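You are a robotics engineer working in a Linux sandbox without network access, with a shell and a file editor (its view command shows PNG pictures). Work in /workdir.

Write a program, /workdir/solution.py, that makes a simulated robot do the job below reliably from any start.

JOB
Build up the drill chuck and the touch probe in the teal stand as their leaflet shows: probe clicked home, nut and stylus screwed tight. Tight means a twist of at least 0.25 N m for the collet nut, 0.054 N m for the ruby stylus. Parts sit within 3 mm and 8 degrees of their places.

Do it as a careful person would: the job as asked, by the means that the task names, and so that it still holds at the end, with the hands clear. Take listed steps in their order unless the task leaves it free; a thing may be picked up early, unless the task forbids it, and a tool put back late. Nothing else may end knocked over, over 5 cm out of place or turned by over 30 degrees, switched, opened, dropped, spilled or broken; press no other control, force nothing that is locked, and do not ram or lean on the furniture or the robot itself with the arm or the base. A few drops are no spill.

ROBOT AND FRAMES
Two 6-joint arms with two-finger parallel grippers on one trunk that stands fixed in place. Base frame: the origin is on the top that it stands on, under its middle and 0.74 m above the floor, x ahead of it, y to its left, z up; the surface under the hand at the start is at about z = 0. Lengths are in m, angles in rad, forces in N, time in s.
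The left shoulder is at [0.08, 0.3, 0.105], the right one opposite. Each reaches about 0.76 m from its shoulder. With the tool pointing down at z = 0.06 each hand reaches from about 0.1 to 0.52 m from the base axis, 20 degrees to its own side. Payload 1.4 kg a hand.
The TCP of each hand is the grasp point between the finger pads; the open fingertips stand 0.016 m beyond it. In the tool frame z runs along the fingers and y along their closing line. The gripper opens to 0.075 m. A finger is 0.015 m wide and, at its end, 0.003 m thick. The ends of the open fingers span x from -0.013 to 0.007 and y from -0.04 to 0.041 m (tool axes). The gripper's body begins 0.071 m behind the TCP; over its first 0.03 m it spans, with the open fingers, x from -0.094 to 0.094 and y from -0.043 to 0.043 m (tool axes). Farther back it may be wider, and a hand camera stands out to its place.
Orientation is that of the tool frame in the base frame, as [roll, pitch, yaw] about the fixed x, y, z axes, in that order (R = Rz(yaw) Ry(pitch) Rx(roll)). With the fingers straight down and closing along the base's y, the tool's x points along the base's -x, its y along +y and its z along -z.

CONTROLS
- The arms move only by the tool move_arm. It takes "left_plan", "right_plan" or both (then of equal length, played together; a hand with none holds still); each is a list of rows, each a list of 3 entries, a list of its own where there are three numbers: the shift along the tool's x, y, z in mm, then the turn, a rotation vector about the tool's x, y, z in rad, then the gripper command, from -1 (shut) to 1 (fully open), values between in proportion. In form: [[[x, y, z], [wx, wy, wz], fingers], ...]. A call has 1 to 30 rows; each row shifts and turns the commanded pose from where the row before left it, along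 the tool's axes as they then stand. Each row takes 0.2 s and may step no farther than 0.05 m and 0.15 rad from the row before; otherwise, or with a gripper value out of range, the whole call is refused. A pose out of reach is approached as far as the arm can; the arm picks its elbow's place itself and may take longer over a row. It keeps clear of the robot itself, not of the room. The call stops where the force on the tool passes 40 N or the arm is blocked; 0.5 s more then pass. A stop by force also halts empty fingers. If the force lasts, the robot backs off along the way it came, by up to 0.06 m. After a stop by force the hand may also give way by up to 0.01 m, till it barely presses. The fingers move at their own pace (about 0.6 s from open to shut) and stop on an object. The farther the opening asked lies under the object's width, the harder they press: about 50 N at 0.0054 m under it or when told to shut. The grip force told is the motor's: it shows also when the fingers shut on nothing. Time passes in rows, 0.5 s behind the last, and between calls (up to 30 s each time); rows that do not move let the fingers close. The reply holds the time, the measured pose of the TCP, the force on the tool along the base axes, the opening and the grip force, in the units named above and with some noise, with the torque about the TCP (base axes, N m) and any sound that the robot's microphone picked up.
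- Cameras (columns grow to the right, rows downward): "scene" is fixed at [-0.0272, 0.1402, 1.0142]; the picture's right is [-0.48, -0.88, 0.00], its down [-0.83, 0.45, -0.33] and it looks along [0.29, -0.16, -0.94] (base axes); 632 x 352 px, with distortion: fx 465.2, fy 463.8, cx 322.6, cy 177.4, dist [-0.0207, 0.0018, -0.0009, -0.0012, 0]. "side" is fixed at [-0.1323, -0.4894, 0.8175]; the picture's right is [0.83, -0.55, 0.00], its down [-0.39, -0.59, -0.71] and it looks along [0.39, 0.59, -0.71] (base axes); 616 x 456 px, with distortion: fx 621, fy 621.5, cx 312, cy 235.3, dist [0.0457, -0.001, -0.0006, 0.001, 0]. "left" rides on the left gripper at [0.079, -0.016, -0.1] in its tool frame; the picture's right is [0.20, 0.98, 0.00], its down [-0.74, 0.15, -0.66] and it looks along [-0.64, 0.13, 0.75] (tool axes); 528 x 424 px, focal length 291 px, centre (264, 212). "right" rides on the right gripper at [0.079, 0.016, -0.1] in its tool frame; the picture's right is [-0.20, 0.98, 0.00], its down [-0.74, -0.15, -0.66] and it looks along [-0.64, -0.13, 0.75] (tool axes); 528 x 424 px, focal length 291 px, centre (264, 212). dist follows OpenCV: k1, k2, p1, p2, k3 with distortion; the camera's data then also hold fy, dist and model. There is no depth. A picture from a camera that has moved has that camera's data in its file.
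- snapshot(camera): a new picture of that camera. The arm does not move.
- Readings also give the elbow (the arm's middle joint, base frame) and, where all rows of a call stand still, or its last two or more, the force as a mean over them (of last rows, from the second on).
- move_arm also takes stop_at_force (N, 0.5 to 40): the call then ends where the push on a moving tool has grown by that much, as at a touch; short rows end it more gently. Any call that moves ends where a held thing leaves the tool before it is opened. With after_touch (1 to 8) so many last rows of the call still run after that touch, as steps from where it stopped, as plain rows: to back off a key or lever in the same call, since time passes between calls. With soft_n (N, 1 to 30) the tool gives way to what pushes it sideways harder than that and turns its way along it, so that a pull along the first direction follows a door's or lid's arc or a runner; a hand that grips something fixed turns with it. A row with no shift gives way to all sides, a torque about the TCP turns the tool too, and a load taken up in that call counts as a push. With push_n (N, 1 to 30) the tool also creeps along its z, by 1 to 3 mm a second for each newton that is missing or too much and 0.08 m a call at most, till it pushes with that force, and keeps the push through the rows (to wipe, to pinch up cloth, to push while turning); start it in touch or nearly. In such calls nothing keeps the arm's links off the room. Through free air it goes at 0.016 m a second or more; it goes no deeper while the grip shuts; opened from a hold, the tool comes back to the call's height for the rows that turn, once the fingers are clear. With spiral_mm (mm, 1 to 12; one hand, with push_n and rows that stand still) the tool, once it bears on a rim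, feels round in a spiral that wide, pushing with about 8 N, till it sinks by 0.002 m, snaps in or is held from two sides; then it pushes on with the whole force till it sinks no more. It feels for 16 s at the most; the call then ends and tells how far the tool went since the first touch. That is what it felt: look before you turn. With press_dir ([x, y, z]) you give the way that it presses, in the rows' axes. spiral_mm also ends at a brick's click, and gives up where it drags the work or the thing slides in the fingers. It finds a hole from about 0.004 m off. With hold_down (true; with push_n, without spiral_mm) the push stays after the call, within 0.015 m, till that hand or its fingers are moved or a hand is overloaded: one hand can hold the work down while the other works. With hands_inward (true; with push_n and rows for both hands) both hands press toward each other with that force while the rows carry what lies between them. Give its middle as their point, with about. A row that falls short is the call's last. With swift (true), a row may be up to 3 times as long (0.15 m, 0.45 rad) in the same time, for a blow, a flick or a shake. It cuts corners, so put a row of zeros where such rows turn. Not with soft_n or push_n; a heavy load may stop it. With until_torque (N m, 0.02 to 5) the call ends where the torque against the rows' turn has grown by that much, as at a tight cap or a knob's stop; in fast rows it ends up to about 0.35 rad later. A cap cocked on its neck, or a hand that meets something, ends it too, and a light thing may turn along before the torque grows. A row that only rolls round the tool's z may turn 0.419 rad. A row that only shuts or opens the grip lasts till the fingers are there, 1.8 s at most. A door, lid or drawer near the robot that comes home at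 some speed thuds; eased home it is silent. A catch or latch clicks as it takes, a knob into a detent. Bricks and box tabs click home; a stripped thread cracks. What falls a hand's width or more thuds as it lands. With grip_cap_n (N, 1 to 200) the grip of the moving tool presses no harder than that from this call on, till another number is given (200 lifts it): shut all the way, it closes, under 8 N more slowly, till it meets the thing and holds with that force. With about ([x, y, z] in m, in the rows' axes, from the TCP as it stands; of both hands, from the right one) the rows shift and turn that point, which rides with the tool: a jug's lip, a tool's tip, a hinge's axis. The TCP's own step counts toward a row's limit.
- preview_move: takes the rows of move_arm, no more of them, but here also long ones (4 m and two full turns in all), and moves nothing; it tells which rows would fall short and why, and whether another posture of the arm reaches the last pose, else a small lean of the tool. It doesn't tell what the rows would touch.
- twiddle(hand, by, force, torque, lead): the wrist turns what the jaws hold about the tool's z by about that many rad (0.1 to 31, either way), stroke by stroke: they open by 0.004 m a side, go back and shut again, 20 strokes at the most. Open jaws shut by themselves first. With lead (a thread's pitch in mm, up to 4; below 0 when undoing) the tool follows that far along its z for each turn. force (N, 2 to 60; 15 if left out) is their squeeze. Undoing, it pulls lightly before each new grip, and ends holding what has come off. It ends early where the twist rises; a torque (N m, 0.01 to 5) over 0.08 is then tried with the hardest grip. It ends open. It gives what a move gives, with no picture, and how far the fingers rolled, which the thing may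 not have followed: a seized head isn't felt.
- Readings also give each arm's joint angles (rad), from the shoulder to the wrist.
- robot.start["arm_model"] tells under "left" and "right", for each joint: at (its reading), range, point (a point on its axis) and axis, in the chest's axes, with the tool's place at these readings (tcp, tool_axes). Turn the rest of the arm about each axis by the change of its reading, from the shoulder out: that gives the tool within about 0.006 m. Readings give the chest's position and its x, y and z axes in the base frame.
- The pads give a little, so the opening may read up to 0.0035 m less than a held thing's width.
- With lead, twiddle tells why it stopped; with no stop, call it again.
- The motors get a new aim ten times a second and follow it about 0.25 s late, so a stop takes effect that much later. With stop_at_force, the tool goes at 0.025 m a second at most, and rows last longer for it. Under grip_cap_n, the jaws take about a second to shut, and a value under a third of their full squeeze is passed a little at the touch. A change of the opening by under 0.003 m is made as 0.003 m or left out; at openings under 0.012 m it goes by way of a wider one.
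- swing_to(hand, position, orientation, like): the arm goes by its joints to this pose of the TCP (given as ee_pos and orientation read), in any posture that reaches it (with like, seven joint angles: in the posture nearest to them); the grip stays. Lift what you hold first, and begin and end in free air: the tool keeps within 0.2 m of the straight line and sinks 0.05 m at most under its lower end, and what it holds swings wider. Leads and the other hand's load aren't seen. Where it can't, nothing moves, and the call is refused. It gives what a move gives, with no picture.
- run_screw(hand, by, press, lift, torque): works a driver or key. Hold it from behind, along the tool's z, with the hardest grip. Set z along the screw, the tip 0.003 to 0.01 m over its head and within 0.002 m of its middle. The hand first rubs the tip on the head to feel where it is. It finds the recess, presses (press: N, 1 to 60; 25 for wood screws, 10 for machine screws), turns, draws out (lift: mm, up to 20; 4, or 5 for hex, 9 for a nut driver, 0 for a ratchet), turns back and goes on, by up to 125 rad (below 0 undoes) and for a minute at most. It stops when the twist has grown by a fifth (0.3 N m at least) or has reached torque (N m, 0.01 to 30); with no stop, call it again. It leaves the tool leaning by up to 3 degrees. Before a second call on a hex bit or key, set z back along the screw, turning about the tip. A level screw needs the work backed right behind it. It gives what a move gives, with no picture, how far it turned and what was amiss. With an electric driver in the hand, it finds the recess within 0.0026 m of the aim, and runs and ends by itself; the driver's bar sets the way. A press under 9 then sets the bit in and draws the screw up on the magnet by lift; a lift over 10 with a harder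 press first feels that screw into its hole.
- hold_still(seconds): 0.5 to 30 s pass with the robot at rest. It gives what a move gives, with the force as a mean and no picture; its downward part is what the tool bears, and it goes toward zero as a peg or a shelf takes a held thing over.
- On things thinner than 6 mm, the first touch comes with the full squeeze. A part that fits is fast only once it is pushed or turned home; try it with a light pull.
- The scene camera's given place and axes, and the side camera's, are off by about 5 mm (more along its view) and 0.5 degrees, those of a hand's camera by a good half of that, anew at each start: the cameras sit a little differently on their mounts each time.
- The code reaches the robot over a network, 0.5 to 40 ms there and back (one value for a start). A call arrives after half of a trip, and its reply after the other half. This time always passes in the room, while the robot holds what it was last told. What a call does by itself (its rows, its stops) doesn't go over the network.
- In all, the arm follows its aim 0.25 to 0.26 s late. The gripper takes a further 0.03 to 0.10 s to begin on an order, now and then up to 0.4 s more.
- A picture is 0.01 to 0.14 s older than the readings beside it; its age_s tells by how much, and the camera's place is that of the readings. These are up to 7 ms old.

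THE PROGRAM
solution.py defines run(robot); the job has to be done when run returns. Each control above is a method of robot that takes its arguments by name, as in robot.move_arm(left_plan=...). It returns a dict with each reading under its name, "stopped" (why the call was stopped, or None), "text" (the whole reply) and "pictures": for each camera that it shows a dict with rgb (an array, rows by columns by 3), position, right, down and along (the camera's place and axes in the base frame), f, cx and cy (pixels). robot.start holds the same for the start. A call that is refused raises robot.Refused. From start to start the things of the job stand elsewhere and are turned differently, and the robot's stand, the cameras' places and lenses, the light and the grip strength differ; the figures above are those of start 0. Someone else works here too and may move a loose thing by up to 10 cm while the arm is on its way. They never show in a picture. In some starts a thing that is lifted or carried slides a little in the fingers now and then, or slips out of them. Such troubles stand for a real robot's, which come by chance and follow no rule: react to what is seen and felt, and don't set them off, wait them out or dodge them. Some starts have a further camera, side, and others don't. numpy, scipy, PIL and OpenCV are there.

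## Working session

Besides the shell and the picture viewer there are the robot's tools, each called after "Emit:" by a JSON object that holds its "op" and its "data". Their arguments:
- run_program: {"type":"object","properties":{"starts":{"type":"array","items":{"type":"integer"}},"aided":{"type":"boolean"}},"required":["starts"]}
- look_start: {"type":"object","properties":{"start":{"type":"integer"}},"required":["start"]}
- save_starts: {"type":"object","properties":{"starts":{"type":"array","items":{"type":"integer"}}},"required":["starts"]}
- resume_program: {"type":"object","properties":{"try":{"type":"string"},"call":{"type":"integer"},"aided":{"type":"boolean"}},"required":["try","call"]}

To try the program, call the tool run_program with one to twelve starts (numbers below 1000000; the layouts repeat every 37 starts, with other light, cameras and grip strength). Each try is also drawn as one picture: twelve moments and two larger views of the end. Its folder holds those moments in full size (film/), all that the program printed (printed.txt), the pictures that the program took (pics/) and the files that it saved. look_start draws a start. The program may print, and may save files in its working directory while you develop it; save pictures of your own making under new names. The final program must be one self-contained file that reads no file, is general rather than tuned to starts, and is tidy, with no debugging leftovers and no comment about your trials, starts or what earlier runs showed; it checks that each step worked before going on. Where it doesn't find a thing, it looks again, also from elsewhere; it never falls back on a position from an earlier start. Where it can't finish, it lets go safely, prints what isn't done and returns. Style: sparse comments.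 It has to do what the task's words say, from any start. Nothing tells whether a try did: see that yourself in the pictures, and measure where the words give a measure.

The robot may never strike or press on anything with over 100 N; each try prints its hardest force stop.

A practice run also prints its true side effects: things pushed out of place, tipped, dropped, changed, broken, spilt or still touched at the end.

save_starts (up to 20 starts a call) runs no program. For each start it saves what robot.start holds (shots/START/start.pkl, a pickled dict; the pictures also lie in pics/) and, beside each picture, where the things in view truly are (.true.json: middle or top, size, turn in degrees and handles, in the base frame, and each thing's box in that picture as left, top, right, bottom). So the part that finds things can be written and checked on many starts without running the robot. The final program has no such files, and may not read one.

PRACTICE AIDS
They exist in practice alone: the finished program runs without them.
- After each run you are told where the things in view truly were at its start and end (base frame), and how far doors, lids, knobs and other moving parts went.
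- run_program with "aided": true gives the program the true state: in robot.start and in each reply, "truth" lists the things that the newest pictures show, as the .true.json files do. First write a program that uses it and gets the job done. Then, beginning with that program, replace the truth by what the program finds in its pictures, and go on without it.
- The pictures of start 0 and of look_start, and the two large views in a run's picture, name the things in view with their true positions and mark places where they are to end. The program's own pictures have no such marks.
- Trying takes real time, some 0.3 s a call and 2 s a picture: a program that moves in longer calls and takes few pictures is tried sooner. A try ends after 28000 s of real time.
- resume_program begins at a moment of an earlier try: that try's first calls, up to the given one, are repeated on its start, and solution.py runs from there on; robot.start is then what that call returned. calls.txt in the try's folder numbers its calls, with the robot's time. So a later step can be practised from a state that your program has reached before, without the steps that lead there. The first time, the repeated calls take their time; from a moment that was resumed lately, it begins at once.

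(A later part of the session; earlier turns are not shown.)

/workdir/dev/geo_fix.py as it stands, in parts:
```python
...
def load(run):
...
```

```bash
cd /workdir; cat src/h_grasp.py src/i_handle.py src/j_build.py dev/harness.py dev/x3.py
```

```text
# ---------------------------------------------------------------- grasps

# Where a part is gripped: the spot on its axis, how far beyond the TCP that lies on the pads, and the part's width there.
GRIPS = {"chuck": [(10, 4, 46), (37, 5, 31.5)], "shank": [(10, 4, 46)], "probe": [(19, 5, 40)], "nut": [(11, 9, 41)],
         "collet": [(28, 10, 24.4)], "drill": [(68, 4, 12)], "stylus": [(8, 12, 14)]}
ROLLS = np.radians(np.arange(-180, 180, 10))


def grip_pose(roll, lean, along, depth):
    """The tool in a part's frame: closing across the axis, and leaning so far from pointing down along it."""
    return spin(Z, roll) @ pose(along * Z) @ spin(Y, PI - lean) @ pose([0.003, 0, -depth])


def reach(cell, arm, poses, opening, without=()):
    """Joint angles for these tool poses, and the room there; less near the end of the arm's range."""
    q = arm.solve(poses, roughly=True)
    ok = slack(q) > 0.02
    room = np.full(ok.shape, -1.0)
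    if ok.any():
        q[ok] = arm.solve(poses[ok])
        ok = slack(q) > 0.02
    if ok.any():
        ease = np.minimum((slack(q[ok]) - 0.02) / 10, (nimbleness(q[ok]) - 0.05) / 3)
        room[ok] = np.minimum(cell.clearance(arm, q[ok], opening, without, alone=True), ease)
    return q, room


def room_along(cell, arm, poses, opening, without=()):
    """The least room over a series of poses; the first axis runs along the series."""
    room = np.full(poses.shape[1:-2], 1.0)
    for T in poses:
        ok = room > 0
        if ok.any():
            room[ok] = np.minimum(room[ok], reach(cell, arm, T[ok], opening, without)[1])
    return room


def pick_room(cell, arm, part, grips, opening):
    """Room for taking a part with these grips, and whether to come along the fingers or from above."""
    T = part.T @ grips
    room = room_along(cell, arm, np.array([pose(up * Z) @ T for up in (0, 0.05, 0.025)]), opening, (part,))
    ways = [room_along(cell, arm, np.array([way(d) for d in (0, 0.015, 0.03, 0.05)]), opening) for way in
            (lambda d: T @ pose(-d * Z), lambda d: pose(d * Z) @ T)]
    return np.minimum(room, np.maximum(*ways)), ways[1] > ways[0] + 0.001


class Grasp:
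    def __init__(self, arm, spot, lean, roll, room, play, above):
        self.arm, self.lean, self.room, self.above = arm, lean, room, above
        self.along, depth, self.width = np.array(spot) * MM
        self.opening = self.width + play
        self.hold = grip_pose(roll, lean, self.along, depth)


def grasps(cell, part, leans):
    """For each arm, spot and lean the roomiest way of taking a part where it is."""
    found = []
    for arm in cell.arms:
        for spot in GRIPS[part.name]:
            along, depth, width = np.array(spot) * MM
            play = 0.012
            room, above = pick_room(cell, arm, part, grip_pose(ROLLS, leans[:, None], along, depth), width + play)
            around = sum(np.roll(room.clip(-0.005), k, 1) for k in range(-3, 4))
            for i, j in enumerate((room.clip(-1, 0.004) + 0.02 * around).argmax(1)):
                if room[i, j] > 0:
                    found.append(Grasp(arm, spot, leans[i], ROLLS[j], room[i, j], play, above[i, j]))
    return found


# ---------------------------------------------------------------- taking and putting

class Mishap(Exception):
    """A step went wrong in a way that looking again and another go may mend."""


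def back_off(cell, arm):
    """Takes the open hand out from round a part, by the roomiest way."""
    T = arm.tool
    ways = [unit(-T[:3, 2] * a + Z * b) for a, b in ((1, 0), (1, 1), (0, 1), (1, -0.3))]
    poses = pose(np.array([0.008, 0.016, 0.03, 0.05])[:, None, None] * ways) @ T
    arm.shift(0.05 * ways[room_along(cell, arm, poses, arm.opening).argmax()], 0.05)


def let_go(cell, arm, opening):
    arm.relax()
    arm.load = None
    arm.grip(opening)
    back_off(cell, arm)


def check_hold(cell, grasp):
    """Sees how the load sits in the fingers now."""
    arm = grasp.arm
    view, part = cell.look(arm), arm.load
    if arm.opening < grasp.width / 2:
        raise Mishap(f"the {part.name} slipped out of the fingers")
    for size in (1, 2.5):
        part.T = arm.tool @ arm.load_pose
        spread = spread_in(arm.tool, size * np.array([0.002, 0.0005, 0.002]), size * np.array([0.012, 0.06, 0.012]))
        share = refit(cell, part, [view], spread, grasp.along)
        say('  hold', part.name, view.placed, round(share, 2), mm(gap(arm.tool @ arm.load_pose, part.T))); keep(view, 'hold_' + part.name, cell, [part])
        if share > 0.55:
            arm.load_pose = inv(arm.tool) @ part.T
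            break
    part.T = arm.tool @ arm.load_pose
    return view


def take(cell, part, grasp):
    """Picks a part up. False if the arm has no way there."""
    arm = grasp.arm

    def before(distance):
        T = part.T @ grasp.hold
        return pose(distance * Z) @ T if grasp.above else T @ pose(-distance * Z)

    rest(cell, cell.other(arm))
    arm.grip(grasp.opening, grip_cap_n=200)
    if not cell.travel(arm, arm.solve(before(0.05))):
        return False
    view, thought = cell.look(arm), part.T
    share = refit(cell, part, [view], rest_doubt(part.T) / 3)
    say('  take', part.name, arm.name, np.degrees(grasp.lean).round(), mm(grasp.room), view.placed, round(share, 2), mm(gap(thought, part.T))); keep(view, 'take_' + part.name, cell, [part])
    if share < 0.5:
        raise Mishap(f"the {part.name} isn't where it was")
    for distance in (0.03, 0.018, 0.008, 0):
        arm.move(before(distance), 0.04)
        arm.settle(before(distance), 0.001, 4)
    st(arm, '  at', before(0))
    arm.grip(0)
    st(arm, '  shut', before(0))
    if not -0.004 < arm.opening - grasp.width < 0.002:
        arm.grip(grasp.opening)
        back_off(cell, arm)
        raise Mishap(f"the fingers missed the {part.name}")
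    arm.load, arm.load_pose, arm.bearing = part, inv(grasp.hold), 1.0
    start = arm.tool
    for up in (0.008, 0.02, 0.05):
        arm.move(pose(up * Z) @ start, 0.04)
    check_hold(cell, grasp)
    return True


def lower(arm, goal, free_above, press=0.004):
    """Lowers the load to a pose, steering while it is free. Returns how far above that it came to bear on something."""
    part, owed = arm.load, 0
    while (left := part.T[2, 3] - goal[2, 3]) > 0.0007 and owed < press:
        step, height = min(left + 0.001, 0.003 if part.T[2, 3] < free_above + 0.008 else 0.008), part.T[2, 3]
        steered = pose((left - step) * Z) @ goal @ inv(arm.load_pose)
        arm.move(steered if height > free_above else pose(-step * Z) @ arm.tool, 0.02)
        owed = max(0, owed + step - (height - part.T[2, 3]))
        say('     low', mm(part.T[:3, 3] - goal[:3, 3]), mm(part.T[:2, 2]), mm(owed), arm.force)
    return left


# ---------------------------------------------------------------- building up

# For each part: its socket, what takes it, its height when home, where it meets the mouth, and where it is let go.
SEATS = {"chuck": (SOCKET_Y, None, 80, 159, 84), "shank": (-SOCKET_Y, None, 80, 159, 84),
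         "collet": (SOCKET_Y, "chuck", 108, 130, 112), "drill": (SOCKET_Y, "collet", 108, 140, 109),
         "nut": (SOCKET_Y, "drill", 118, 204, 122), "probe": (-SOCKET_Y, "shank", 116, 128, 116),
         "stylus": (-SOCKET_Y, "probe", 161, 167, 163)}
HOVER = 0.012


def seat_pose(cell, part, height):
    y, host = SEATS[part.name][:2]
    if host is None:
        return pose([0, y, height])
    host = cell.parts[host]
    return pose([*carry(host.T, np.array([host.z[-1] * Z]))[0, :2], height])


def seat_room(cell, part, arm, hold, opening):
    """For each of ROLLS, the room that the arm has while it puts the part in."""
    _, mouth, release = np.array(SEATS[part.name][2:]) * MM
    heights = release, mouth + HOVER, (mouth + release) / 2
    return room_along(cell, arm, np.array([seat_pose(cell, part, z) @ spin(Z, ROLLS) @ hold for z in heights]), opening, (part,))


def sight_in(cell, arm, host, views, shift, turn):
    """Measures the load, and what is to take it, in placed pictures."""
    part = arm.load
    if host:
        thought = host.T
        share = refit(cell, host, views, spread_in(host.T, 0.0004, 0.004))
        say('  host', round(share, 2), mm(gap(thought, host.T)))
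        if share < 0.5:
            host.T = thought
    thought = part.T
    share = refit(cell, part, views, spread_in(part.T, shift, turn))
    say('  sight', len(views), round(share, 2), mm(gap(thought, part.T))); check(cell, cell.robot.truth, [part.name])
    for i, v in enumerate(views): keep(v, 'sight_%s%d' % (part.name, i), cell, [part] + [host] * bool(host))
    if share > 0.5:
        arm.load_pose = inv(arm.tool) @ part.T
    part.T = arm.tool @ arm.load_pose
    return share > 0.5


def insert(cell, part, grasp):
    """Brings the load over its seat, and lowers it in as far as it goes."""
    arm, watcher, host = grasp.arm, cell.other(grasp.arm), cell.parts.get(SEATS[part.name][1])
    _, mouth, release = np.array(SEATS[part.name][2:]) * MM
    room = seat_room(cell, part, arm, inv(arm.load_pose), grasp.opening)
    around = sum(np.roll(room.clip(-0.005), k) for k in range(-4, 5))

    def at(height):
        return seat_pose(cell, part, height) @ spin(Z, roll)

    def hover(height, within=0.0005):
        arm.settle(at(height) @ inv(arm.load_pose), within)

    for roll in ROLLS[np.argsort(-room.clip(-1, 0.003) - 0.02 * around)[:4]]:
        if cell.travel(arm, arm.solve(at(mouth + HOVER) @ inv(arm.load_pose)), 0.7):
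            break
    else:
        raise Mishap(f"there is no way to the {part.name}'s seat")
    hover(mouth + HOVER, 0.002)
    own = check_hold(cell, grasp)
    tip = carry(part.T, np.array([[x, y, part.z[0] + z] for x, y in 0.006 * np.vstack([np.eye(2), -np.eye(2)])
                                  for z in (-HOVER + 0.002, 0.002, 0.02)]))
    views = [own] * own.placed
    for _ in range(2):
        views += filter(None, [cell.observe(watcher, tip, views, without=(part, host))])
    sight_in(cell, arm, host, views, 0.0025, 0.04)
    hover(mouth + 0.006, 0.001)
    hover(mouth + 0.003)
    st(arm, '  hover', at(mouth + 0.003) @ inv(arm.load_pose))
    views = [view for view in (cell.look(arm), cell.look(watcher, 0)) if view.placed]
    sight_in(cell, arm, host, views, 0.0008, 0.01)
    hover(mouth + 0.002, 0.0004)
    left = lower(arm, at(release), mouth - 0.001)
    say('  left', mm(left))
    return left


def seated_height(cell, part, arm):
    """Looks how high a part stands on its seat; None if it isn't there."""
    view, thought = cell.look(arm), part.T
    part.T = seat_pose(cell, part, part.T[2, 3] - 0.002)
    share = refit(cell, part, [view], spread_in(part.T, [0.0005, 0.0005, 0.005], 0.015))
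    say('  seated', view.placed, round(share, 2), mm(part.T[:3, 3]), mm(part.T[:2, 2])); check(cell, cell.robot.truth, [part.name]); keep(view, 'seated_' + part.name, cell, [part])
    return part.T[2, 3] if share > 0.5 else None


LEANS = np.radians([15, 25, 35, 45, 52, 58, 65, 72, 80, 90, -25, -35, -45, -52, -58, -65, -72, -80, -90])


def direct_grasps(cell, part):
    """Grasps with which a part can go straight to its seat, the best first."""
    rated = []
    for grasp in grasps(cell, part, LEANS):
        room = seat_room(cell, part, grasp.arm, grasp.hold, grasp.opening)
        if room.max() > 0:
            width = min((room > 0).sum(), 10)
            rated.append((2 * min(grasp.room, 0.004) + min(room.max(), 0.003) + 0.0003 * width - 0.002 * abs(grasp.lean - 0.65), grasp))
    return [grasp for _, grasp in sorted(rated, key=lambda pair: -pair[0])]


# ---------------------------------------------------------------- turning a part on its seat

TURN_GRIPS = {"chuck": (40, 8, 31.5), "shank": (29, 10, 40), "nut": (11, 8, 41), "stylus": (9, 12, 14)}


class Turner:
    """Turns a part clockwise about its upright axis, stroke by stroke."""

    def __init__(self, cell, part):
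        self.cell, self.part = cell, part
        along, depth, self.width = np.array(TURN_GRIPS[part.name]) * MM
        self.opening = self.width + 0.01
        options = []
        for arm in cell.arms:
            for lean in np.radians([0, 10, 18, 26, 34, 42, 50]):
                T = self.axis() @ grip_pose(ROLLS, lean, along, depth)
                poses = np.array([T, pose(-0.003 * Z) @ T, T @ pose(-0.04 * Z)])
                free = np.tile(room_along(cell, arm, poses, self.opening, (part,)) > 0.0005, 2)
                lengths = [np.argmin(free[i:]) for i in range(len(ROLLS))]
                first = np.argmax(lengths)
                span = min(lengths[first] - 1, 16) * (ROLLS[1] - ROLLS[0])
                middle = ROLLS[first] + (lengths[first] - 1) / 2 * (ROLLS[1] - ROLLS[0])
                options.append((span - 1.5 * lean, arm, grip_pose(middle, lean, along, depth), span))
                say('   opt', arm.name, np.degrees(lean).round(), np.degrees(span).round())
        _, self.arm, self.hold, self.span = max(options, key=lambda option: option[0])
        self.roll = 0.0

    def axis(self):
        return seat_pose(self.cell, self.part, self.part.T[2, 3])

    def at(self, roll):
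        return self.axis() @ spin(Z, roll) @ self.hold

    def come(self):
        arm = self.arm
        rest(self.cell, self.cell.other(arm))
        arm.grip(self.opening)
        if not self.cell.travel(arm, arm.solve(self.at(0.0) @ pose(-0.04 * Z))):
            raise Mishap(f"there is no way to the {self.part.name}")
        self.cell.look(arm)
        for back in (0.02, 0.008, 0):
            arm.move(self.at(0.0) @ pose(-back * Z), 0.04)
            arm.settle(self.at(0.0) @ pose(-back * Z), 0.001, 3)
        self.roll = 0.0

    def grip(self, squeeze):
        """Swings the open fingers back and closes them."""
        arm, first = self.arm, self.span / 2
        arm.through(self.at(np.linspace(self.roll, first, int((first - self.roll) / 0.11) + 2)[1:]))
        arm.settle(self.at(first), 0.0008, 4)
        arm.grip(0, grip_cap_n=squeeze)
        arm.relax()
        self.roll = first

    def turn(self, angle, push):
        """Returns the twist at the end."""
        arm, axis = self.arm, self.axis()
        arm.push = np.r_[-push * Z, np.cross(axis[:3, 3] - arm.tool[:3, 3], -push * Z)]
        aim = arm.frames(arm.aim)[-1]
        angles = np.linspace(0, -angle, int(angle / 0.09) + 2)[1:]
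        arm.follow(arm.solve(axis @ spin(Z, angles) @ inv(axis) @ aim))
        self.roll -= angle
        wrench = np.linalg.solve(jacobian(arm.frames(arm.q)).T, STIFFNESS * (arm.aim - arm.q))
        return -(wrench[5] + np.cross(arm.tool[:3, 3] - axis[:3, 3], wrench[:3])[2])

    def release(self):
        self.arm.relax()
        self.arm.grip(self.opening)


# ---- dev harness
import pickle, time, os, sys, traceback
np.set_printoptions(precision=4, suppress=True, linewidth=200)
LOGF = open('dev.txt', 'w')
def say(*a):
    print(*a, file=LOGF, flush=True)
def mm(v): return (np.asarray(v) * 1000).round(1)
class Log:
    def __init__(s, robot):
        s.r = robot; s.log = [('start', {}, robot.start)]; s.start = robot.start; s.Refused = robot.Refused; s.truth = {}; s.note(robot.start); s.n = 0
    def note(s, r):
        for t in r.get('truth') or []: s.truth[t['name']] = t
    def __getattr__(s, n):
        def f(**k):
            r = getattr(s.r, n)(**k); s.log.append((n, k, r)); s.note(r); s.last = r if 'clock' in r else s.__dict__.get('last')
            return r
        return f
    def save(s):
        out = []
        for n, k, r in s.log:
            r = dict(r); r['pictures'] = {a: dict(b) for a, b in dict(r.get('pictures', {})).items()}; out.append((n, k, r))
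        pickle.dump(out, open('log.pkl', 'wb'))
def flat(o):
    if isinstance(o, (Cell,)): return ('@cell',)
    if isinstance(o, (View, Solid, Arm)): return ('@', type(o).__name__, {k: (('@part', v.name) if k == 'load' and v else flat(v)) for k, v in o.__dict__.items() if k not in ('image', 'maps')})
    if isinstance(o, list): return [flat(x) for x in o]
    if isinstance(o, dict): return {k: flat(x) for k, x in o.items()}
    return o
def unflat(o, cell):
    if isinstance(o, tuple) and len(o) and isinstance(o[0], str):
        if o[0] == '@cell': return cell
        if o[0] == '@part': return cell.parts[o[1]]
        if o[0] == '@':
            x = object.__new__(globals()[o[1]]); x.__dict__.update({k: unflat(v, cell) for k, v in o[2].items()})
            if o[1] == 'View': x.maps = {}; x.image = cv2.GaussianBlur(x.rgb.astype(np.float32), (0, 0), 0.6)
            return x
    if isinstance(o, list): return [unflat(x, cell) for x in o]
    if isinstance(o, dict): return {k: unflat(x, cell) for k, x in o.items()}
    return o
def dump(cell, name, **extra):
    d = {k: flat(v) for k, v in cell.__dict__.items() if k != 'robot'}
    pickle.dump((d, flat(extra)), open(name + '.pkl', 'wb')); say('state', name, 'clock', cell.robot.last['clock'])
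def restore(robot, path):
    d, extra = pickle.load(open(path, 'rb')); cell = object.__new__(Cell); cell.robot = robot
    cell.parts = unflat(d.pop('parts'), cell)
    for k, v in d.items(): setattr(cell, k, unflat(v, cell))
    for a in cell.arms:
        for k, v in dict(command=a.aim, bearing=1., push=np.zeros(6)).items(): a.__dict__.setdefault(k, v)
    for n, p in cell.parts.items(): p.__dict__.update({k: v for k, v in Part(n).__dict__.items() if k != 'T'})
    return cell, unflat(extra, cell)
TRUE = {'chuck': 'collet chuck', 'shank': 'probe shank', 'probe': 'touch probe', 'collet': 'gold collet', 'drill': 'twist drill', 'nut': 'collet nut', 'stylus': 'ruby stylus'}
def check(cell, truth, only=None, o=None):
    d = truth.get('twist drill')
    o = cell.__dict__.setdefault('_o', None) if o is None else o
    if o is None: o = cell._o = np.array([.257, d['centre'][1] + .2105, 0])
    for n, p in cell.parts.items():
        t = truth.get(TRUE[n])
        if t and (only is None or n in only): say('   ', n, 'true', mm(t['centre'] - o), t['tilt'], t['yaw'], 'mine-true', None if p.T is None else (mm(carry(p.T, np.array([p.middle * Z]))[0] - t['centre'] + o), round(np.degrees(tilt(p.T)))))
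def keep(view, name, cell=None, parts=()):
    im = cv2.resize((255 * (view.rgb[..., ::-1] / 255) ** .8).astype(np.uint8), None, fx=2, fy=2, interpolation=cv2.INTER_CUBIC)
    for p in parts:
        for x, y in view.project(view.edges_of(p, cell.solids())[:, :3]): cv2.circle(im, (int((2 * x + .5) * 16), int((2 * y + .5) * 16)), 12, (0, 0, 255), -1, cv2.LINE_AA, 4)
    cv2.imwrite(name + '.jpg', im)
def resume(robot, path):
    r = Log(robot); cell, ex = restore(r, '/workdir/runs/' + path + '.pkl'); r.last = robot.start
    return r, cell, ex
def st(arm,n,T=None):
    say(n,'tcp',mm(arm.tool[:3,3]),*(() if T is None else ('miss',mm(gap(arm.tool,T)))),'lag',mm(arm.aim-arm.q),mm(gap(chain(arm.q)[-1],chain(arm.aim)[-1])[:3]),'F',arm.force.round(1),'open',mm(arm.opening))
def run(robot):
    r,cell,ex=resume(robot,'019_start7/drill')
    try:
        cell.parts['drill'].T[2,3]=.108;cell.parts['collet'].T[2,3]=.108
        for n in ('nut',):
            p=cell.parts[n];say(n)
            for g in direct_grasps(cell,p)[:5]:
                if take(cell,p,g): break
            insert(cell,p,g);let_go(cell,g.arm,g.opening);seated_height(cell,p,g.arm)
            dump(cell,n);print(n,len(r.log)-1)
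        t=Turner(cell,p);t.come();arm=t.arm
        for k in range(4):
            t.grip(15);st(arm,'gripped')
            for i in range(4):
                tw=t.turn(t.span/4,3);say('   twist %.2f'%tw,'reported',arm.torque[2],'z',mm(arm.tool[2,3]),'lag',mm(arm.aim-arm.q),r.last['stopped'])
            t.release();cell.picture(arm.name);check(cell,r.truth,['nut','collet','drill'])
        dump(cell,'turned');print(len(r.log)-1)
    finally:
        r.save()
```

```bash
cd /workdir; cat src/c_view.py src/f_survey.py src/g_find.py; ls runs; ls runs/020_start7 runs/019_start7 | head -80
```

```text
# ---------------------------------------------------------------- pictures

def placed(T, edges):
    return np.hstack([carry(T, edges[:, :3]), edges[:, 3:] @ T[:3, :3].T])


def soft_weight(error, scale):
    return 1 / (1 + (error / scale) ** 2) ** 2


class View:
    """One picture with its camera's pose T and the robot's balls that may hide things in it."""

    def __init__(self, picture, camera, T=None):
        self.camera, self.placed, self.maps = camera, False, {}
        self.rgb = np.asarray(picture["rgb"])
        self.image = cv2.GaussianBlur(self.rgb.astype(np.float32), (0, 0), 0.6)
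        self.T = frame(picture["position"], picture["along"], picture["right"]) if T is None else T
        self.focal = np.array([picture["f"], picture.get("fy", picture["f"])])
        self.centre = np.array([picture["cx"], picture["cy"]]) - 0.5
        self.distortion = picture.get("dist")
        self.size = np.array(self.rgb.shape[1::-1])
        self.robot_depth = np.full(self.rgb.shape[:2], 9, np.float32)

    @property
    def eye(self):
        return self.T[:3, 3]

    def depth(self, points):
        return (points - self.eye) @ self.T[:3, 2]

    def project(self, points):
        c = (points - self.eye) @ self.T[:3, :3]
        x = np.clip(c[..., :2] / np.maximum(c[..., 2:], 1e-3), -9, 9)
        if self.distortion is not None:
            k1, k2, p1, p2, k3 = self.distortion
            r2 = np.minimum((x * x).sum(-1, keepdims=True), 2)
            x = x * (1 + r2 * (k1 + r2 * (k2 + r2 * k3))) + 2 * x[..., :1] * x[..., 1:] * [p1, p2] + (r2 + 2 * x * x) * [p2, p1]
        return x * self.focal + self.centre

    def rays(self, pixels):
        def through(p):
            return np.column_stack([(p - self.centre) / self.focal, np.ones(len(p))]) @ self.T[:3, :3].T
        return through(2 * pixels - self.project(self.eye + through(pixels)))

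    def block_out(self, balls):
        balls = balls[self.depth(balls[:, :3]) > 1.2 * balls[:, 3]]
        balls = balls[np.argsort(-self.depth(balls[:, :3]))]
        rims = carry(frame(balls[:, :3], balls[:, :3] - self.eye), circle(0, 0, 0, 1.05, 12)[:, :3])
        rims = balls[:, None, :3] + (rims - balls[:, None, :3]) * balls[:, None, 3:]
        for rim, depth in zip(self.project(rims), self.depth(balls[:, :3])):
            cv2.fillConvexPoly(self.robot_depth, np.rint(rim).astype(np.int32), float(depth))
        self.robot_depth = cv2.erode(self.robot_depth, np.ones((7, 7)))

    def sample(self, layer, pixels):
        i = np.rint(np.clip(pixels, 0, self.size - 1)).astype(int)
        return layer[i[..., 1], i[..., 0]]

    def sees(self, points, solids):
        pixels, depth = self.project(points), self.depth(points)
        seen = (pixels > 3).all(-1) & (pixels < self.size - 4).all(-1) & (depth > 0.03) & (points[:, 2] > -0.001)
        seen &= self.sample(self.robot_depth, pixels) > depth + 0.012
        for solid in solids:
            seen[seen] = ~solid.hides(points[seen], self.eye)
        return seen

    def edges_of(self, solid, solids):
        edges = placed(solid.T, solid.edges(carry(inv(solid.T), self.eye[None])[0]))
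        return edges[self.sees(edges[:, :3], [solid] + [s for s in solids if s is not solid])]

    def crossings(self, edges):
        """Pixels of edge samples, their normals, and how many pixels a shift moves them along those."""
        points = edges[:, :3]
        pixels = self.project(points)
        slopes = np.stack([self.project(points + 1e-5 * axis) - pixels for axis in (X, Y, Z)], -1) / 1e-5
        along = unit((slopes @ edges[:, 3:, None])[..., 0])
        normals = along[:, ::-1] * [-1, 1]
        return pixels, normals, (normals[:, None] @ slopes)[:, 0]

    def offsets(self, pixels, normals, reach):
        """Distance along each normal to the likeliest colour step, and a weight for it."""
        s = np.arange(-reach - 1.5, reach + 1.6, 0.5)
        profile = 0
        for k in (-1.2, 0, 1.2):
            at = ((pixels + k * normals[:, ::-1] * [1, -1])[:, None] + s[:, None] * normals[:, None]).astype(np.float32)
            profile = profile + cv2.remap(self.image, at[..., 0], at[..., 1], cv2.INTER_CUBIC, borderMode=cv2.BORDER_REPLICATE) / 3
        step = norm(profile[:, 2:] - profile[:, :-2], axis=2)
        s, middle = s[2:-2], step[:, 1:-1]
        score = (middle >= step[:, :-2]) * (middle > step[:, 2:]) * np.sqrt(middle) * np.exp(-(s / reach) ** 2)
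        i, j = np.arange(len(pixels)), score.argmax(1)
        a, b, c = step[i, j], step[i, j + 1], step[i, j + 2]
        weight = (score[i, j] > 0) * np.clip((b - 3) / 9, 0, 1)
        return (weight > 0) * (s[j] + 0.25 * (a - c) / np.minimum(a - 2 * b + c, -1e-6)), weight

    def edge_maps(self, blur):
        """How much each pixel looks like an edge, for eight directions of its normal."""
        if blur in self.maps:
            return self.maps[blur]
        gx, gy = cv2.Sobel(self.image, -1, 1, 0) / 8, cv2.Sobel(self.image, -1, 0, 1) / 8
        maps = []
        for a in np.arange(8, dtype=np.float32) * np.float32(PI / 8):
            c, s = np.cos(a), np.sin(a)
            m = np.maximum(norm(gx * c + gy * s, axis=2) - 1.5 * norm(gy * c - gx * s, axis=2) - 1, 0)
            m = m / (m + 4) * (self.robot_depth > 8)
            maps.append(cv2.GaussianBlur(m, (0, 0), blur) - 0.7 * cv2.GaussianBlur(m, (0, 0), 4 * blur))
        self.maps = {blur: np.array(maps)}
        return self.maps[blur]

    def edge_score(self, maps, edges, poses):
        pixels = self.project(carry(poses, edges[:, :3]))
        along = self.project(carry(poses, edges[:, :3] + MM * edges[:, 3:])) - pixels
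        way = np.rint(np.arctan2(along[..., 0], -along[..., 1]) / (PI / 8)).astype(int) % 8
        i = np.rint(np.clip(pixels, 0, self.size - 1)).astype(int)
        return (maps[way, i[..., 1], i[..., 0]] * (np.abs(i - pixels) < 1).all(-1)).mean(-1)

    def aim_at(self, edges, spread, count, random):
        """Searches the camera's likely poses for the one that puts the edges where the picture has them."""
        coarse, fine = self.edge_maps(3.5), self.edge_maps(1.5)
        steps = random.multivariate_normal(np.zeros(6), 2 * spread, count)
        middle = edges[:, :3].mean(0) - self.eye
        for maps, size in ((coarse, 1), (coarse, 0.6), (fine, 0.3), (fine, 0.15), (fine, 0)):
            best = steps[np.argsort(-self.edge_score(maps, edges, self.T @ inv(nudge(self.T, steps))))[:40]]
            turns = size * random.normal(size=(40, 40, 3)) * 0.03
            shifts = size * random.normal(size=(40, 40, 3)) * 0.004 - np.cross(turns, middle)
            steps = np.vstack([best, (best[:, None] + np.concatenate([shifts, turns], -1)).reshape(-1, 6)])
        self.T = nudge(self.T, best[0])


def solve_edges(J, offset, weight, reach, prior, pull):
    """Robust step that brings edge samples onto the picture's edges; also its information and the share that fits."""
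    step = np.zeros(J.shape[1])
    for _ in range(6):
        w = 2 * weight * soft_weight(offset - J @ step, max(reach / 4, 0.6))
        information = J.T @ (J * w[:, None])
        step = np.linalg.solve(information + prior, J.T @ (w * offset) + prior @ pull)
    return step, information, (weight > 0.3) & (np.abs(offset - J @ step) < 1)


def place_camera(view, stands, solids, expected, spread, reaches):
    """Fits the camera's pose to the stands' edges. Returns their information and which of them fit."""
    information, fits = np.zeros((6, 6)), np.zeros(0, bool)
    for reach in reaches:
        edges = view.edges_of(stands, solids)
        if len(edges) < 25:
            return np.zeros((6, 6)), np.zeros(0, bool)
        pixels, normals, slopes = view.crossings(edges)
        J = -np.hstack([slopes, np.cross(edges[:, :3] - view.eye, slopes)])
        step, information, fits = solve_edges(J, *view.offsets(pixels, normals, reach), reach, inv(spread), gap(view.T, expected))
        view.T = nudge(view.T, step)
    return information, fits


def fit_solid(solid, views, solids, spread, reaches=(5, 3, 2, 2), pivot=0.0, expected=None):
    """Fits a thing's pose to its edges; spread is the doubt in its pose, about the point pivot on its axis.

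    Returns the share of the edge samples that fit, their number, and the doubt that remains.
    """
    shift = pose(pivot * Z)
    expected = (solid.T if expected is None else expected) @ shift
    for reach in reaches:
        T, rows = solid.T @ shift, []
        for view in views:
            edges = view.edges_of(solid, solids)
            if len(edges):
                pixels, normals, slopes = view.crossings(edges)
                rows.append(np.column_stack([slopes, np.cross(edges[:, :3] - T[:3, 3], slopes), *view.offsets(pixels, normals, reach)]))
        if not rows:
            return 0.0, 0, spread
        rows = np.vstack(rows)
        step, information, fits = solve_edges(rows[:, :6], rows[:, 6], rows[:, 7], reach, inv(spread), gap(T, expected))
        solid.T = nudge(T, step) @ inv(shift)
    return fits.mean(), len(fits), inv(information + inv(spread))


# ---------------------------------------------------------------- getting to know the place

RESTING = np.array([0, -0.6, 0.1, -0.3, 0, 0])


def find_stands(view):
    """The stands' pose in the frame that the view's pose is given in, or None."""
    stands = make_stands()
    red, green, blue = np.moveaxis(np.log(view.image + 8), -1, 0)
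    places = grid(np.arange(0.1, 0.5, 0.006), np.arange(-0.5, 0.55, 0.006), [0])
    spots = np.array([(0, 0, 72), (24, 0, 72), (-24, 0, 72), (27, 25, 72), (-27, 25, 72), (27, -25, 72), (-27, -25, 72)]) * MM
    teal = np.sort(view.sample(np.minimum(green, blue) - red, view.project(places[:, None] + spots)), 1)[:, 2]
    places = places[np.argsort(-teal)[:500]]
    poses = pose(places[:, None], np.radians(np.arange(-30, 31, 2))[:, None] * Z).reshape(-1, 4, 4)
    stands.T = pose(places.mean(0))
    edges = stands.own_edges[~stands.hides(carry(stands.T, stands.own_edges[:, :3]), view.eye)]
    stands.T = poses[view.edge_score(view.edge_maps(1.2), edges[::len(edges) // 150 + 1], poses).argmax()]
    share, count, _ = fit_solid(stands, [view], [], np.diag([0.01, 0.01, 0.004, 0.005, 0.005, 0.03]) ** 2, (3, 3, 2, 2))
    return stands.T if share > 0.75 and count > 300 else None


def find_leaflet(views, y_from, y_to):
    """A leaning leaflet. Where none is made out, the whole strip at the back of the bench is kept clear."""
    lean = spin(Y, PI / 6)
    sheet = Solid([(0, -212, 0), (60, 212, 307)], edges=outline([(0, -211, 6), (0, 211, 6), (0, 211, 307), (0, -211, 307)], 9))
    x, y, yaw = grid(np.arange(0.09, 0.27, 0.006), np.arange(y_from, y_to, 0.008), np.radians(np.arange(-16, 17, 2))).T
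    poses = pose(np.column_stack([x, y, 0 * x]), yaw[:, None] * Z) @ lean
    sheet.T = poses[sum(view.edge_score(view.edge_maps(1.5), sheet.own_edges[::2], poses) for view in views).argmax()]
    share, count, _ = fit_solid(sheet, views, [], np.diag([0.01, 0.01, 0.002, 0.003, 0.01, 0.03]) ** 2, (3, 2, 2))
    if share * count > 35 and share > 0.6:
        return sheet
    return Solid([(0, y_from / MM - 210, 0), (60, y_to / MM + 210, 307)], T=pose([0.14, 0, 0]) @ lean)


def find_place(cell):
    """Raises the hands, and finds the stands and what else must be kept clear of."""
    for arm in cell.arms:
        arm.follow(arm.rows_through([arm.q - [0, 0.3, 0, 0, 0, 0]]))
    for headings in ((0.55, -0.55), (-0.7, -0.55), (0.55, 0.7), (0.0, 0.0)):
        for arm, heading in zip(cell.arms, headings):
            arm.follow(arm.rows_through([RESTING + [heading, 0, 0, 0, 0, 0]]))
        cell.ask("hold_still", seconds=0.5)
        views = [cell.picture(name) for name in ("scene", "side") if name in cell.robot.start["pictures"]]
        found = [(view, T) for view in views for T in [find_stands(view)] if T is not None]
        if found:
            break
    else:
        raise Trouble("the teal stand was not found")
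    T = found[0][1]
    cell.robot_pose = inv(frame(T[:3, 3] * [1, 1, 0], Z, T[:3, 0]))
    for view, T in found:
        view.T = inv(T) @ view.T
    views = [view for view, _ in found]
    mounts = [[(15, y - 106, 0), (105, y + 106, 6)] for y in (-300, 300)]
    post = Solid(mounts, [(0, 0, 0, 35, 57, 57), (0, 0, 35, 110, 42, 42), (0, 0, 110, 560, 30, 30)], cell.robot_pose, dark=True)
    cell.keep_out = [Solid(cones=[(0, 0, 560, 900, 170, 170)], T=cell.robot_pose)]
    cell.furniture = [post, Solid(BEYOND_PLATE), find_leaflet(views, -0.22, 0.22), find_leaflet(views, -0.68, -0.42)]
    return views


def rest(cell, arm):
    """Takes an arm up and out of the way."""
    away = np.sign(cell.robot_pose[1, 3] + 0.3 * arm.side + 0.06 * arm.side)
    for heading in (0.7 * away, 0.4 * away, 0, -0.4 * away):
        q = RESTING + [heading, 0, 0, 0, 0, 0]
        if np.abs(arm.q - q).max() < 0.05 or cell.clearance(arm, q) > 0.03 and cell.travel(arm, q):
            return


def survey(cell, counts):
    """Pictures from both hands that between them calibrate the arms and show the whole bench."""
    spots = grid(np.arange(-0.28, 0.18, 0.035), np.arange(-0.32, 0.35, 0.035), [0.02])
    spots = spots[np.minimum.reduce([s.distance(spots) for s in [cell.stands] + cell.furniture]) > 0.008]
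    marks = cell.stands.own_edges[::16, :3]
    shown, views = np.zeros(len(spots)), []
    for arm, count in zip(cell.arms, counts):
        for _ in range(count):
            targets = spots[np.argsort(shown + 0.3 * cell.random.random(len(spots)))[:6]] * cell.random.uniform(0, 0.8, (6, 1))
            q = np.vstack([cell.viewpoints(arm, target, 0.22, 0.42, 15, 0.4) for target in targets])
            if not len(q):
                continue
            T, J = arm.camera_slopes(q, arm.strain(q))
            learnt = np.linalg.slogdet(np.eye(6) + J @ arm.doubt @ J.swapaxes(1, 2) @ inv(PICTURE_SCATTER))[1]
            seen = np.array([cell.sight_of(arm, one, np.vstack([spots, marks])) for one in q])
            sharp = seen[:, :len(spots)] * np.minimum(1, 0.33 / norm(spots - T[:, None, :3, 3], axis=-1)) ** 2
            marked = np.minimum(seen[:, len(spots):].sum(1) / (14 if arm.sights else 24), 1) ** 2
            score = marked * (learnt + 3) + 0.08 * sharp @ 0.3 ** shown - 1.5 * np.abs(q - arm.q).max(1)
            for i in np.argsort(-score)[:5]:
                if cell.travel(arm, q[i]):
                    views.append(cell.look(arm))
                    shown += sharp[i]
                    break
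        rest(cell, arm)
        for view in views:
            if view.camera == arm.name and not view.placed:
                cell.place(arm, view)
    views = [view for view in views if view.placed]
    for sheet in cell.furniture[2:]:
        if sheet.own_edges is not None:
            fit_solid(sheet, views, [cell.stands], np.diag([0.006, 0.006, 0.001, 0.002, 0.003, 0.015]) ** 2, (9, 6, 4, 3))
    return views


# ---------------------------------------------------------------- finding the parts

BENCH = (-0.31, -0.37), (0.2, 0.4)


def ramp(value, low, high):
    return np.clip((value - low) / (high - low), 0, 1)


def cover(view, solids):
    """For each pixel, the height from which on nothing known stands before a point seen there."""
    width, height = view.size
    rays = view.rays(grid(np.arange(1, height, 3), np.arange(1, width, 3))[:, ::-1].astype(float))
    levels = np.full(len(rays), 9, np.float32)
    for level in (0.001, 0.011, 0.021, 0.04, 0.075):
        todo = np.flatnonzero((levels == 9) & (rays[:, 2] < -0.1))
        points = view.eye + rays[todo] * ((level - view.eye[2]) / rays[todo, 2:])
        free = (points[:, 0] > -0.335) & (points[:, 0] < 0.38) & (np.abs(points[:, 1]) < 0.55)
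        for solid in solids:
            hidden = np.flatnonzero(free)[solid.hides(points[free], view.eye)]
            free[hidden] = False
            levels[todo[hidden]] -= solid.dark
        levels[todo[free]] = level
    levels = cv2.resize(levels.reshape(len(range(1, height, 3)), -1), (width, height), interpolation=cv2.INTER_NEAREST)
    return np.where(view.robot_depth > 8, cv2.dilate(levels, np.ones((5, 5))), 9)


def colour_evidence(view, solids):
    """For each material, how much a pixel speaks for it rather than for the bench or a known thing; last, the cover."""
    levels = cover(view, solids)
    bare = levels < 0.005
    if bare.sum() < 500:
        return np.full((6, *levels.shape), 9, np.float32)
    tone = np.log(view.image + 6)
    red, green, blue = np.moveaxis(tone - np.median(tone[bare], 0), -1, 0)
    light, cold, greenish = (red + green + blue) / 3, blue - red, green - (red + blue) / 2
    is_blue = ramp(cold, 0.95, 1.25) * ramp(greenish, 0.2, 0.12)
    is_teal = ramp(cold, 0.6, 0.85) * ramp(greenish, 0.08, 0.16)
    is_gold = ramp(cold, -0.15, -0.35) * ramp(greenish, 0.06, 0.16)
    is_ruby = ramp(greenish, -0.15, -0.3)
    is_grey = ramp(cold, 0.15, 0.35) * ramp(cold, 1.2, 0.95) * (1 - is_ruby)
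    is_dark = ramp(light, -0.2, -0.5) * np.maximum(is_grey, ramp(light, -0.9, -1.2)) * (1 - is_teal)
    is_brown = 1 - np.maximum.reduce([ramp(cold, 0.15, 0.35), is_gold, is_ruby, is_dark])
    match = np.array([is_grey * (1 - 0.3 * is_dark) * (1 - is_teal), np.maximum(is_dark, 0.4 * is_grey), is_blue, is_gold, is_ruby])
    usual = np.where(bare, is_brown, np.maximum(is_grey * (1 - is_dark), is_teal))
    return np.concatenate([match * (1 - usual) - (1 - match) * (0.4 + 0.6 * usual), levels[None]]).astype(np.float32)


def weigh(view, evidence, material, points):
    """The evidence for the materials at these points and how far it counts, each by the view's sharpness there."""
    pixels, depth = view.project(points), view.depth(points)
    x, y = np.moveaxis(np.rint(np.clip(pixels, 0, view.size - 1)).astype(int), -1, 0)
    weight = (np.abs(pixels - view.size / 2) < view.size / 2).all(-1) * (depth > 0.04) * np.minimum(view.focal[0] / 1000 / depth, 1)
    weight *= points[..., 2] > evidence[-1, y, x] - 0.005
    return weight * evidence[material, y, x], weight


def colour_score(part, poses, views, evidence, every=1, only=None):
    total, count, beside = 0, 0.1 * len(views), np.arange(0, 48, every) % 3 == 0
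    for view, maps in zip(views, evidence):
        eye = ((view.eye - poses[:, :3, 3])[:, None] @ poses[:, :3, :3])[:, 0] - part.middle * Z
        i = np.rint(np.arccos(unit(eye)[:, 2]) * 12 / PI).astype(int)
        points = carry(poses @ spin(Z, np.arctan2(eye[:, 1], eye[:, 0])), part.spots[i, ::every])
        material = part.spot_material[i, ::every]
        votes, weights = np.array(weigh(view, maps, material, points)) * (1 if only is None else 2 * (material == only))
        share = part.area[i] / part.area.max()
        total += share * (votes[:, ~beside].mean(1) - 0.7 * np.maximum(votes[:, beside], 0).mean(1))
        count += share * weights[:, ~beside].mean(1)
    return total / count


def likely_poses(cell, part, views, evidence, around, reach):
    """For each way that the part can rest, the few poses that the pictures' colours speak for most."""
    pitch = min(0.007, part.r.max() / 2)
    places = grid(*(np.arange(a, b, pitch) for a, b in zip(*BENCH)))
    places = places[norm(places - around[:2], axis=1) < reach]
    telling = [np.array([(maps[part.own] + maps[part.material].max(0)) / 2, maps[-1]]) for maps in evidence]

    def scores(guesses, every=1):
        return colour_score(part, part.at_rest(*guesses.T, lean), views, evidence, every)

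    for lean in part.rests if len(places) else ():
        lying = np.sin(lean) > 0.1
        marks = carry(part.at_rest(*places.T, 0 * places[:, 0], lean), np.array([part.mark * Z]))[:, 0]
        free = np.minimum.reduce([s.distance(marks) for s in cell.solids(part) + cell.furniture]) > 0.4 * part.radius(part.mark)
        votes, weights = sum(np.array(weigh(view, maps, 0, marks)) for view, maps in zip(views, telling))
        marks = marks[np.argsort(-votes / (weights + 0.1 * len(views)) - 9 * free)[:300]]
        guesses = np.vstack([marks * [1, 1, 0] + heading * Z for heading in np.arange(24 if lying else 1) * PI / 12])
        guesses = guesses[np.argsort(-scores(guesses, 4))[:500]]
        guesses = guesses[np.argsort(-scores(guesses))]
        for _ in range(3):
            best = guesses[0]
            guesses = np.vstack([guesses[(norm(guesses[:, :2] - best[:2], axis=1) > 0.015) | (np.cos(guesses[:, 2] - best[2]) < 0.8)], best])
            for size in (1, 0.4):
                tries = np.vstack([best, best + size * cell.random.normal(size=(60, 3)) * [pitch / 2, pitch / 2, 0.12]])
                best = tries[scores(tries).argmax()]
            yield part.at_rest(*best, lean)


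def rest_doubt(T):
    turn = np.diag([0.03, 0.03, 0.06] if np.sin(tilt(T)) > 0.1 else [0.01] * 3) ** 2
    return np.block([[np.diag([0.003, 0.003, 0.001]) ** 2, 0 * turn], [0 * turn, turn]])


def locate(cell, part, views, around=np.zeros(3), reach=1.0):
    """Looks for a loose part in the pictures. Its pose is None afterwards if they don't show it."""
    solids = cell.solids(part) + cell.furniture
    evidence = [colour_evidence(view, solids) for view in views]

    def fit(T):
        part.T = T
        share, count, _ = fit_solid(part, views, solids, rest_doubt(T), (7, 5, 3, 2, 2), part.middle)
        share *= count / (count + 2 * len(views) + 10)
        colour, own = (colour_score(part, part.T[None], views, evidence, only=only)[0] for only in (None, part.own))
        return (colour + share if share > 0.55 and own > -0.1 and colour > 0.02 else -1), part.T, colour, own, share, count

    best = fit(pose(PLATE_HOLES[part.name])) if part.name in PLATE_HOLES else (-1,)
    if best[0] < 0:
        poses = np.array(list(likely_poses(cell, part, views, evidence, around, reach))).reshape(-1, 4, 4)
        poses = poses[np.argsort(-colour_score(part, poses, views, evidence))[:7]] if len(poses) else poses
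        shaken = [nudge(T, cell.random.multivariate_normal(np.zeros(6), rest_doubt(T))) for T in poses[:2] for _ in range(2)]
        best = max(map(fit, [*poses, *shaken]), key=lambda result: result[0], default=best)
    part.T = best[1] if best[0] > 0 else None
    return best


def spread_in(T, shifts, turns):
    """Doubt in a pose, from its sizes along and about the axes of the frame T."""
    R = np.kron(np.eye(2), T[:3, :3])
    return R @ np.diag(np.r_[np.broadcast_to(shifts, 3), np.broadcast_to(turns, 3)] ** 2) @ R.T


def refit(cell, part, views, spread, pivot=None):
    """Finds a part anew near where it is thought to be. Returns the share of its outline that fits."""
    solids, expected = cell.solids(part) + cell.furniture, part.T
    shift = pose((part.middle if pivot is None else pivot) * Z)
    shown = [(view, placed(inv(expected), view.edges_of(part, solids))) for view in views]
    shown = [(view, edges[::len(edges) // 80 + 1]) for view, edges in shown if len(edges) > 5]
    if not shown:
        return 0.0
    steps = cell.random.multivariate_normal(np.zeros(6), 2 * spread, 1500)
    for blur, size in ((2.5, 0.4), (1.2, 0.2), (1.2, 0.1), (1.2, 0)):
        poses = nudge(expected @ shift, steps) @ inv(shift)
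        score = np.mean([view.edge_score(view.edge_maps(blur), edges, poses) for view, edges in shown], 0)
        best = steps[np.argsort(0.0006 * (steps @ inv(spread) * steps).sum(1) - score)[:25]]
        steps = np.vstack([best, np.tile(best, (30, 1)) + size * cell.random.multivariate_normal(np.zeros(6), spread, 750)])
    results = []
    for step in [np.zeros(6), *best[:9:3]]:
        part.T = nudge(expected @ shift, step) @ inv(shift)
        share, count, _ = fit_solid(part, views, solids, spread, (4, 3, 2, 2), shift[2, 3], expected)
        results.append((share * count / (count + 5), part.T))
    share, T = max(results, key=lambda result: result[0])
    part.T = frame(T[:3, 3], T[:3, 2], expected[:3, 0])
    return share
003_start14
004_start0
005_start0
005_start4
005_start7
005_start9
006_start0
006_start7
006_start9
007_start9
008_start0
008_start14
009_start0
009_start14
010_start1
010_start10
010_start16
010_start22
010_start27
010_start29
010_start3
010_start31
010_start4
010_start9
011_start31
011_start4
012_start19
012_start7
013_start7
014_start7
015_start7
016_start7
017_start7
018_start7
019_start7
020_start7
runs/019_start7:
calls.txt
collet.pkl
dev.txt
drill.pkl
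film
film.png
hold_collet.jpg
hold_drill.jpg
log.pkl
pics
printed.txt
seated_collet.jpg
seated_drill.jpg
sight_collet0.jpg
sight_collet1.jpg
sight_collet2.jpg
sight_drill0.jpg
sight_drill1.jpg
sight_drill2.jpg
solution.py
take_collet.jpg
take_drill.jpg
take_nut.jpg

runs/020_start7:
calls.txt
dev.txt
film
film.png
log.pkl
pics
printed.txt
solution.py
take_nut.jpg
```

View /workdir/start0/pics/000_side.png

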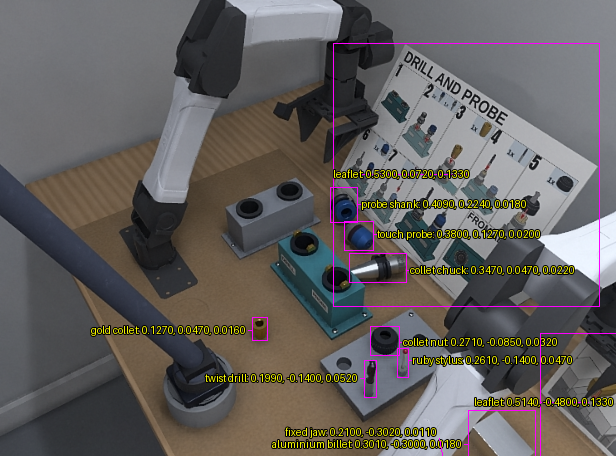

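```bash
cd /workdir; cat runs/020_start7/dev.txt | head -30; cat runs/020_start7/printed.txt | tail -20; python - <<'E'
import pickle
L=pickle.load(open('runs/020_start7/log.pkl','rb'))
for n,k,r in L[-7:]:
    print(n,{a:(b if a.find('plan')<0 else (len(b),[round(x,1) for x in b[0][0]],b[0][2])) for a,b in k.items()}); print('   ',r['text'][:700].replace('\n',' | '))
E
```

```text
nut
  take nut left -35.0 4.4 True 0.95 [-0.3  0.2  1.   0.5 -1.   0. ]
  at tcp [  -8. -163.   40.] miss [-1.3  0.   1.3 -1.   1.2  0.8] lag [-1.5 -6.5  2.9 -1.9  0.4  1.2] [-0.6 -0.1  2.2] F [ 0.9 -5.6 -1.1] open 52.8
  shut tcp [  -8.2 -161.3   39.7] miss [-1.2 -1.7  1.6 -7.   0.  -0.2] lag [-2.7 -4.8  0.2 -7.5  0.8  0.2] [-0.9 -2.   2.7] F [ 0.1 -0.5  0.6] open 41.1
Traceback (most recent call last):
  File "solution.py", line 1584, in run
    if take(cell,p,g): break
       ~~~~^^^^^^^^^^
  File "solution.py", line 1319, in take
    check_hold(cell, grasp)
    ~~~~~~~~~~^^^^^^^^^^^^^
  File "solution.py", line 1275, in check_hold
    raise Mishap(f"the {part.name} slipped out of the fingers")
<run_path>.Mishap: the nut slipped out of the fingers
move_arm {'left_plan': (1, [-0.5, 0.5, -1.7], 0.41333333333333355)}
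    clock: 393.5 | left_ee_pos: [0.2355, -0.1555, 0.0523] | left_orientation: [3.03, -0.593, -0.113] | left_contact_force: [0.9, -5.6, -1.1] | left_wrist_torque: [-0.05, 0.05, -0.02] | left_opening: 0.0528 | left_grasp_force: 0.0 | left_joint angles: [1.454, 0.597, 0.0, 1.567, 0.698, 2.112, -1.913] | left_elbow: [0.08, 0.1329, 0.323] | right_ee_pos: [0.2137, -0.4292, 0.2936] | right_orientation: [3.134, 0.798, 2.444] | right_contact_force: [0.5, 1.0, 0.2] | right_wrist_torque: [0.0, -0.06, -0.01] | right_opening: 0.036 | right_grasp_force: 0.2 | right_joint angles: [-0.712, -0.593, 0.0, 1.67, 1.269, 1.555, -0.009] | right_elbow: [-0.0372, -0.217, 0.3241] | left joints allow a turn about the tool's z of: [0.0, -4.014] | chest posit
move_arm {'left_plan': (1, [-0.0, -0.0, 0.0], -1.0)}
    clock: 395.0 | left_ee_pos: [0.2358, -0.1536, 0.0518] | left_orientation: [3.037, -0.591, -0.115] | left_contact_force: [0.1, -0.5, 0.6] | left_mean force: [0.34, -1.2, -0.09] | left_wrist_torque: [0.03, -0.04, 0.06] | left_opening: 0.0411 | left_grasp_force: 51.4 | left_joint angles: [1.452, 0.595, 0.0, 1.571, 0.703, 2.112, -1.911] | left_elbow: [0.0799, 0.1329, 0.324] | right_ee_pos: [0.2137, -0.4292, 0.2937] | right_orientation: [3.134, 0.798, 2.444] | right_contact_force: [1.2, 0.5, -0.4] | right_mean force: [0.66, 0.23, -0.71] | right_wrist_torque: [0.0, -0.04, 0.01] | right_opening: 0.036 | right_grasp_force: 0.0 | right_joint angles: [-0.712, -0.593, 0.0, 1.67, 1.269, 1.555, -0.009] | right_elbow: [-0.0372, -0.217, 0.32
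move_arm {'left_plan': (2, [9.2, 3.4, -8.3], -1.0)}
    clock: 395.9 | left_ee_pos: [0.2361, -0.1554, 0.0603] | left_orientation: [3.024, -0.597, -0.11] | left_contact_force: [0.6, -0.3, -2.8] | left_wrist_torque: [-0.04, 0.0, -0.01] | left_opening: 0.0411 | left_grasp_force: 51.8 | left_joint angles: [1.454, 0.585, 0.0, 1.557, 0.716, 2.114, -1.915] | left_elbow: [0.079, 0.1349, 0.3249] | right_ee_pos: [0.2137, -0.4292, 0.2937] | right_orientation: [3.134, 0.798, 2.444] | right_contact_force: [0.9, 0.4, -0.3] | right_wrist_torque: [-0.04, -0.04, -0.02] | right_opening: 0.036 | right_grasp_force: 0.1 | right_joint angles: [-0.712, -0.593, 0.0, 1.67, 1.269, 1.555, -0.009] | right_elbow: [-0.0372, -0.217, 0.3241] | left joints allow a turn about the tool's z of: [0.0, -4.014] | chest 
move_arm {'left_plan': (2, [3.2, -0.6, -4.9], -1.0)}
    clock: 397.2 | left_ee_pos: [0.2365, -0.1546, 0.0786] | left_orientation: [3.019, -0.6, -0.103] | left_contact_force: [0.7, -0.8, 1.2] | left_wrist_torque: [0.1, 0.05, -0.05] | left_opening: 0.0 | left_grasp_force: 0.0 | left_joint angles: [1.454, 0.56, 0.0, 1.524, 0.77, 2.119, -1.909] | left_elbow: [0.079, 0.141, 0.329] | right_ee_pos: [0.2136, -0.4293, 0.2937] | right_orientation: [3.134, 0.798, 2.444] | right_contact_force: [-0.2, 0.7, -1.4] | right_wrist_torque: [0.01, 0.02, -0.01] | right_opening: 0.036 | right_grasp_force: 0.0 | right_joint angles: [-0.712, -0.593, 0.0, 1.67, 1.269, 1.555, -0.009] | right_elbow: [-0.0372, -0.217, 0.3241] | left joints allow a turn about the tool's z of: [0.0, -4.014] | chest position: [-
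move_arm {'left_plan': (3, [11.3, 2.8, -11.5], -1.0)}
    clock: 398.2 | left_ee_pos: [0.2369, -0.1548, 0.0803] | left_orientation: [3.019, -0.602, -0.101] | left_contact_force: [-0.6, -0.3, 0.3] | left_wrist_torque: [0.0, -0.01, -0.02] | left_opening: 0.0 | left_grasp_force: 39.2 | left_joint angles: [1.454, 0.56, 0.0, 1.517, 0.777, 2.121, -1.909] | left_elbow: [0.079, 0.141, 0.329] | right_ee_pos: [0.214, -0.4289, 0.2937] | right_orientation: [3.135, 0.798, 2.445] | right_contact_force: [0.1, -0.6, 0.9] | right_wrist_torque: [0.0, 0.0, 0.01] | right_opening: 0.036 | right_grasp_force: 0.1 | right_joint angles: [-0.709, -0.593, 0.0, 1.67, 1.269, 1.555, -0.009] | right_elbow: [-0.0372, -0.217, 0.3241] | left joints allow a turn about the tool's z of: [0.0, -4.014] | chest position: [
hold_still {'seconds': 0.5}
    clock: 399.2 | left_ee_pos: [0.237, -0.1548, 0.0804] | left_orientation: [3.018, -0.604, -0.1] | left_contact_force: [0.4, -0.2, -0.8] | left_mean force: [0.1, -0.16, 0.15] | left_wrist_torque: [0.0, 0.01, -0.02] | left_opening: 0.0 | left_grasp_force: 40.3 | left_joint angles: [1.454, 0.56, 0.0, 1.517, 0.777, 2.121, -1.908] | left_elbow: [0.079, 0.141, 0.329] | right_ee_pos: [0.214, -0.4289, 0.2937] | right_orientation: [3.135, 0.798, 2.445] | right_contact_force: [0.2, 0.6, 0.8] | right_mean force: [0.4, -0.15, 0.19] | right_wrist_torque: [0.03, 0.0, 0.01] | right_opening: 0.036 | right_grasp_force: 0.1 | right_joint angles: [-0.709, -0.593, 0.0, 1.67, 1.269, 1.553, -0.009] | right_elbow: [-0.0372, -0.217, 0.3241] | chest posi
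snapshot {'camera': 'left'}
    taken
```

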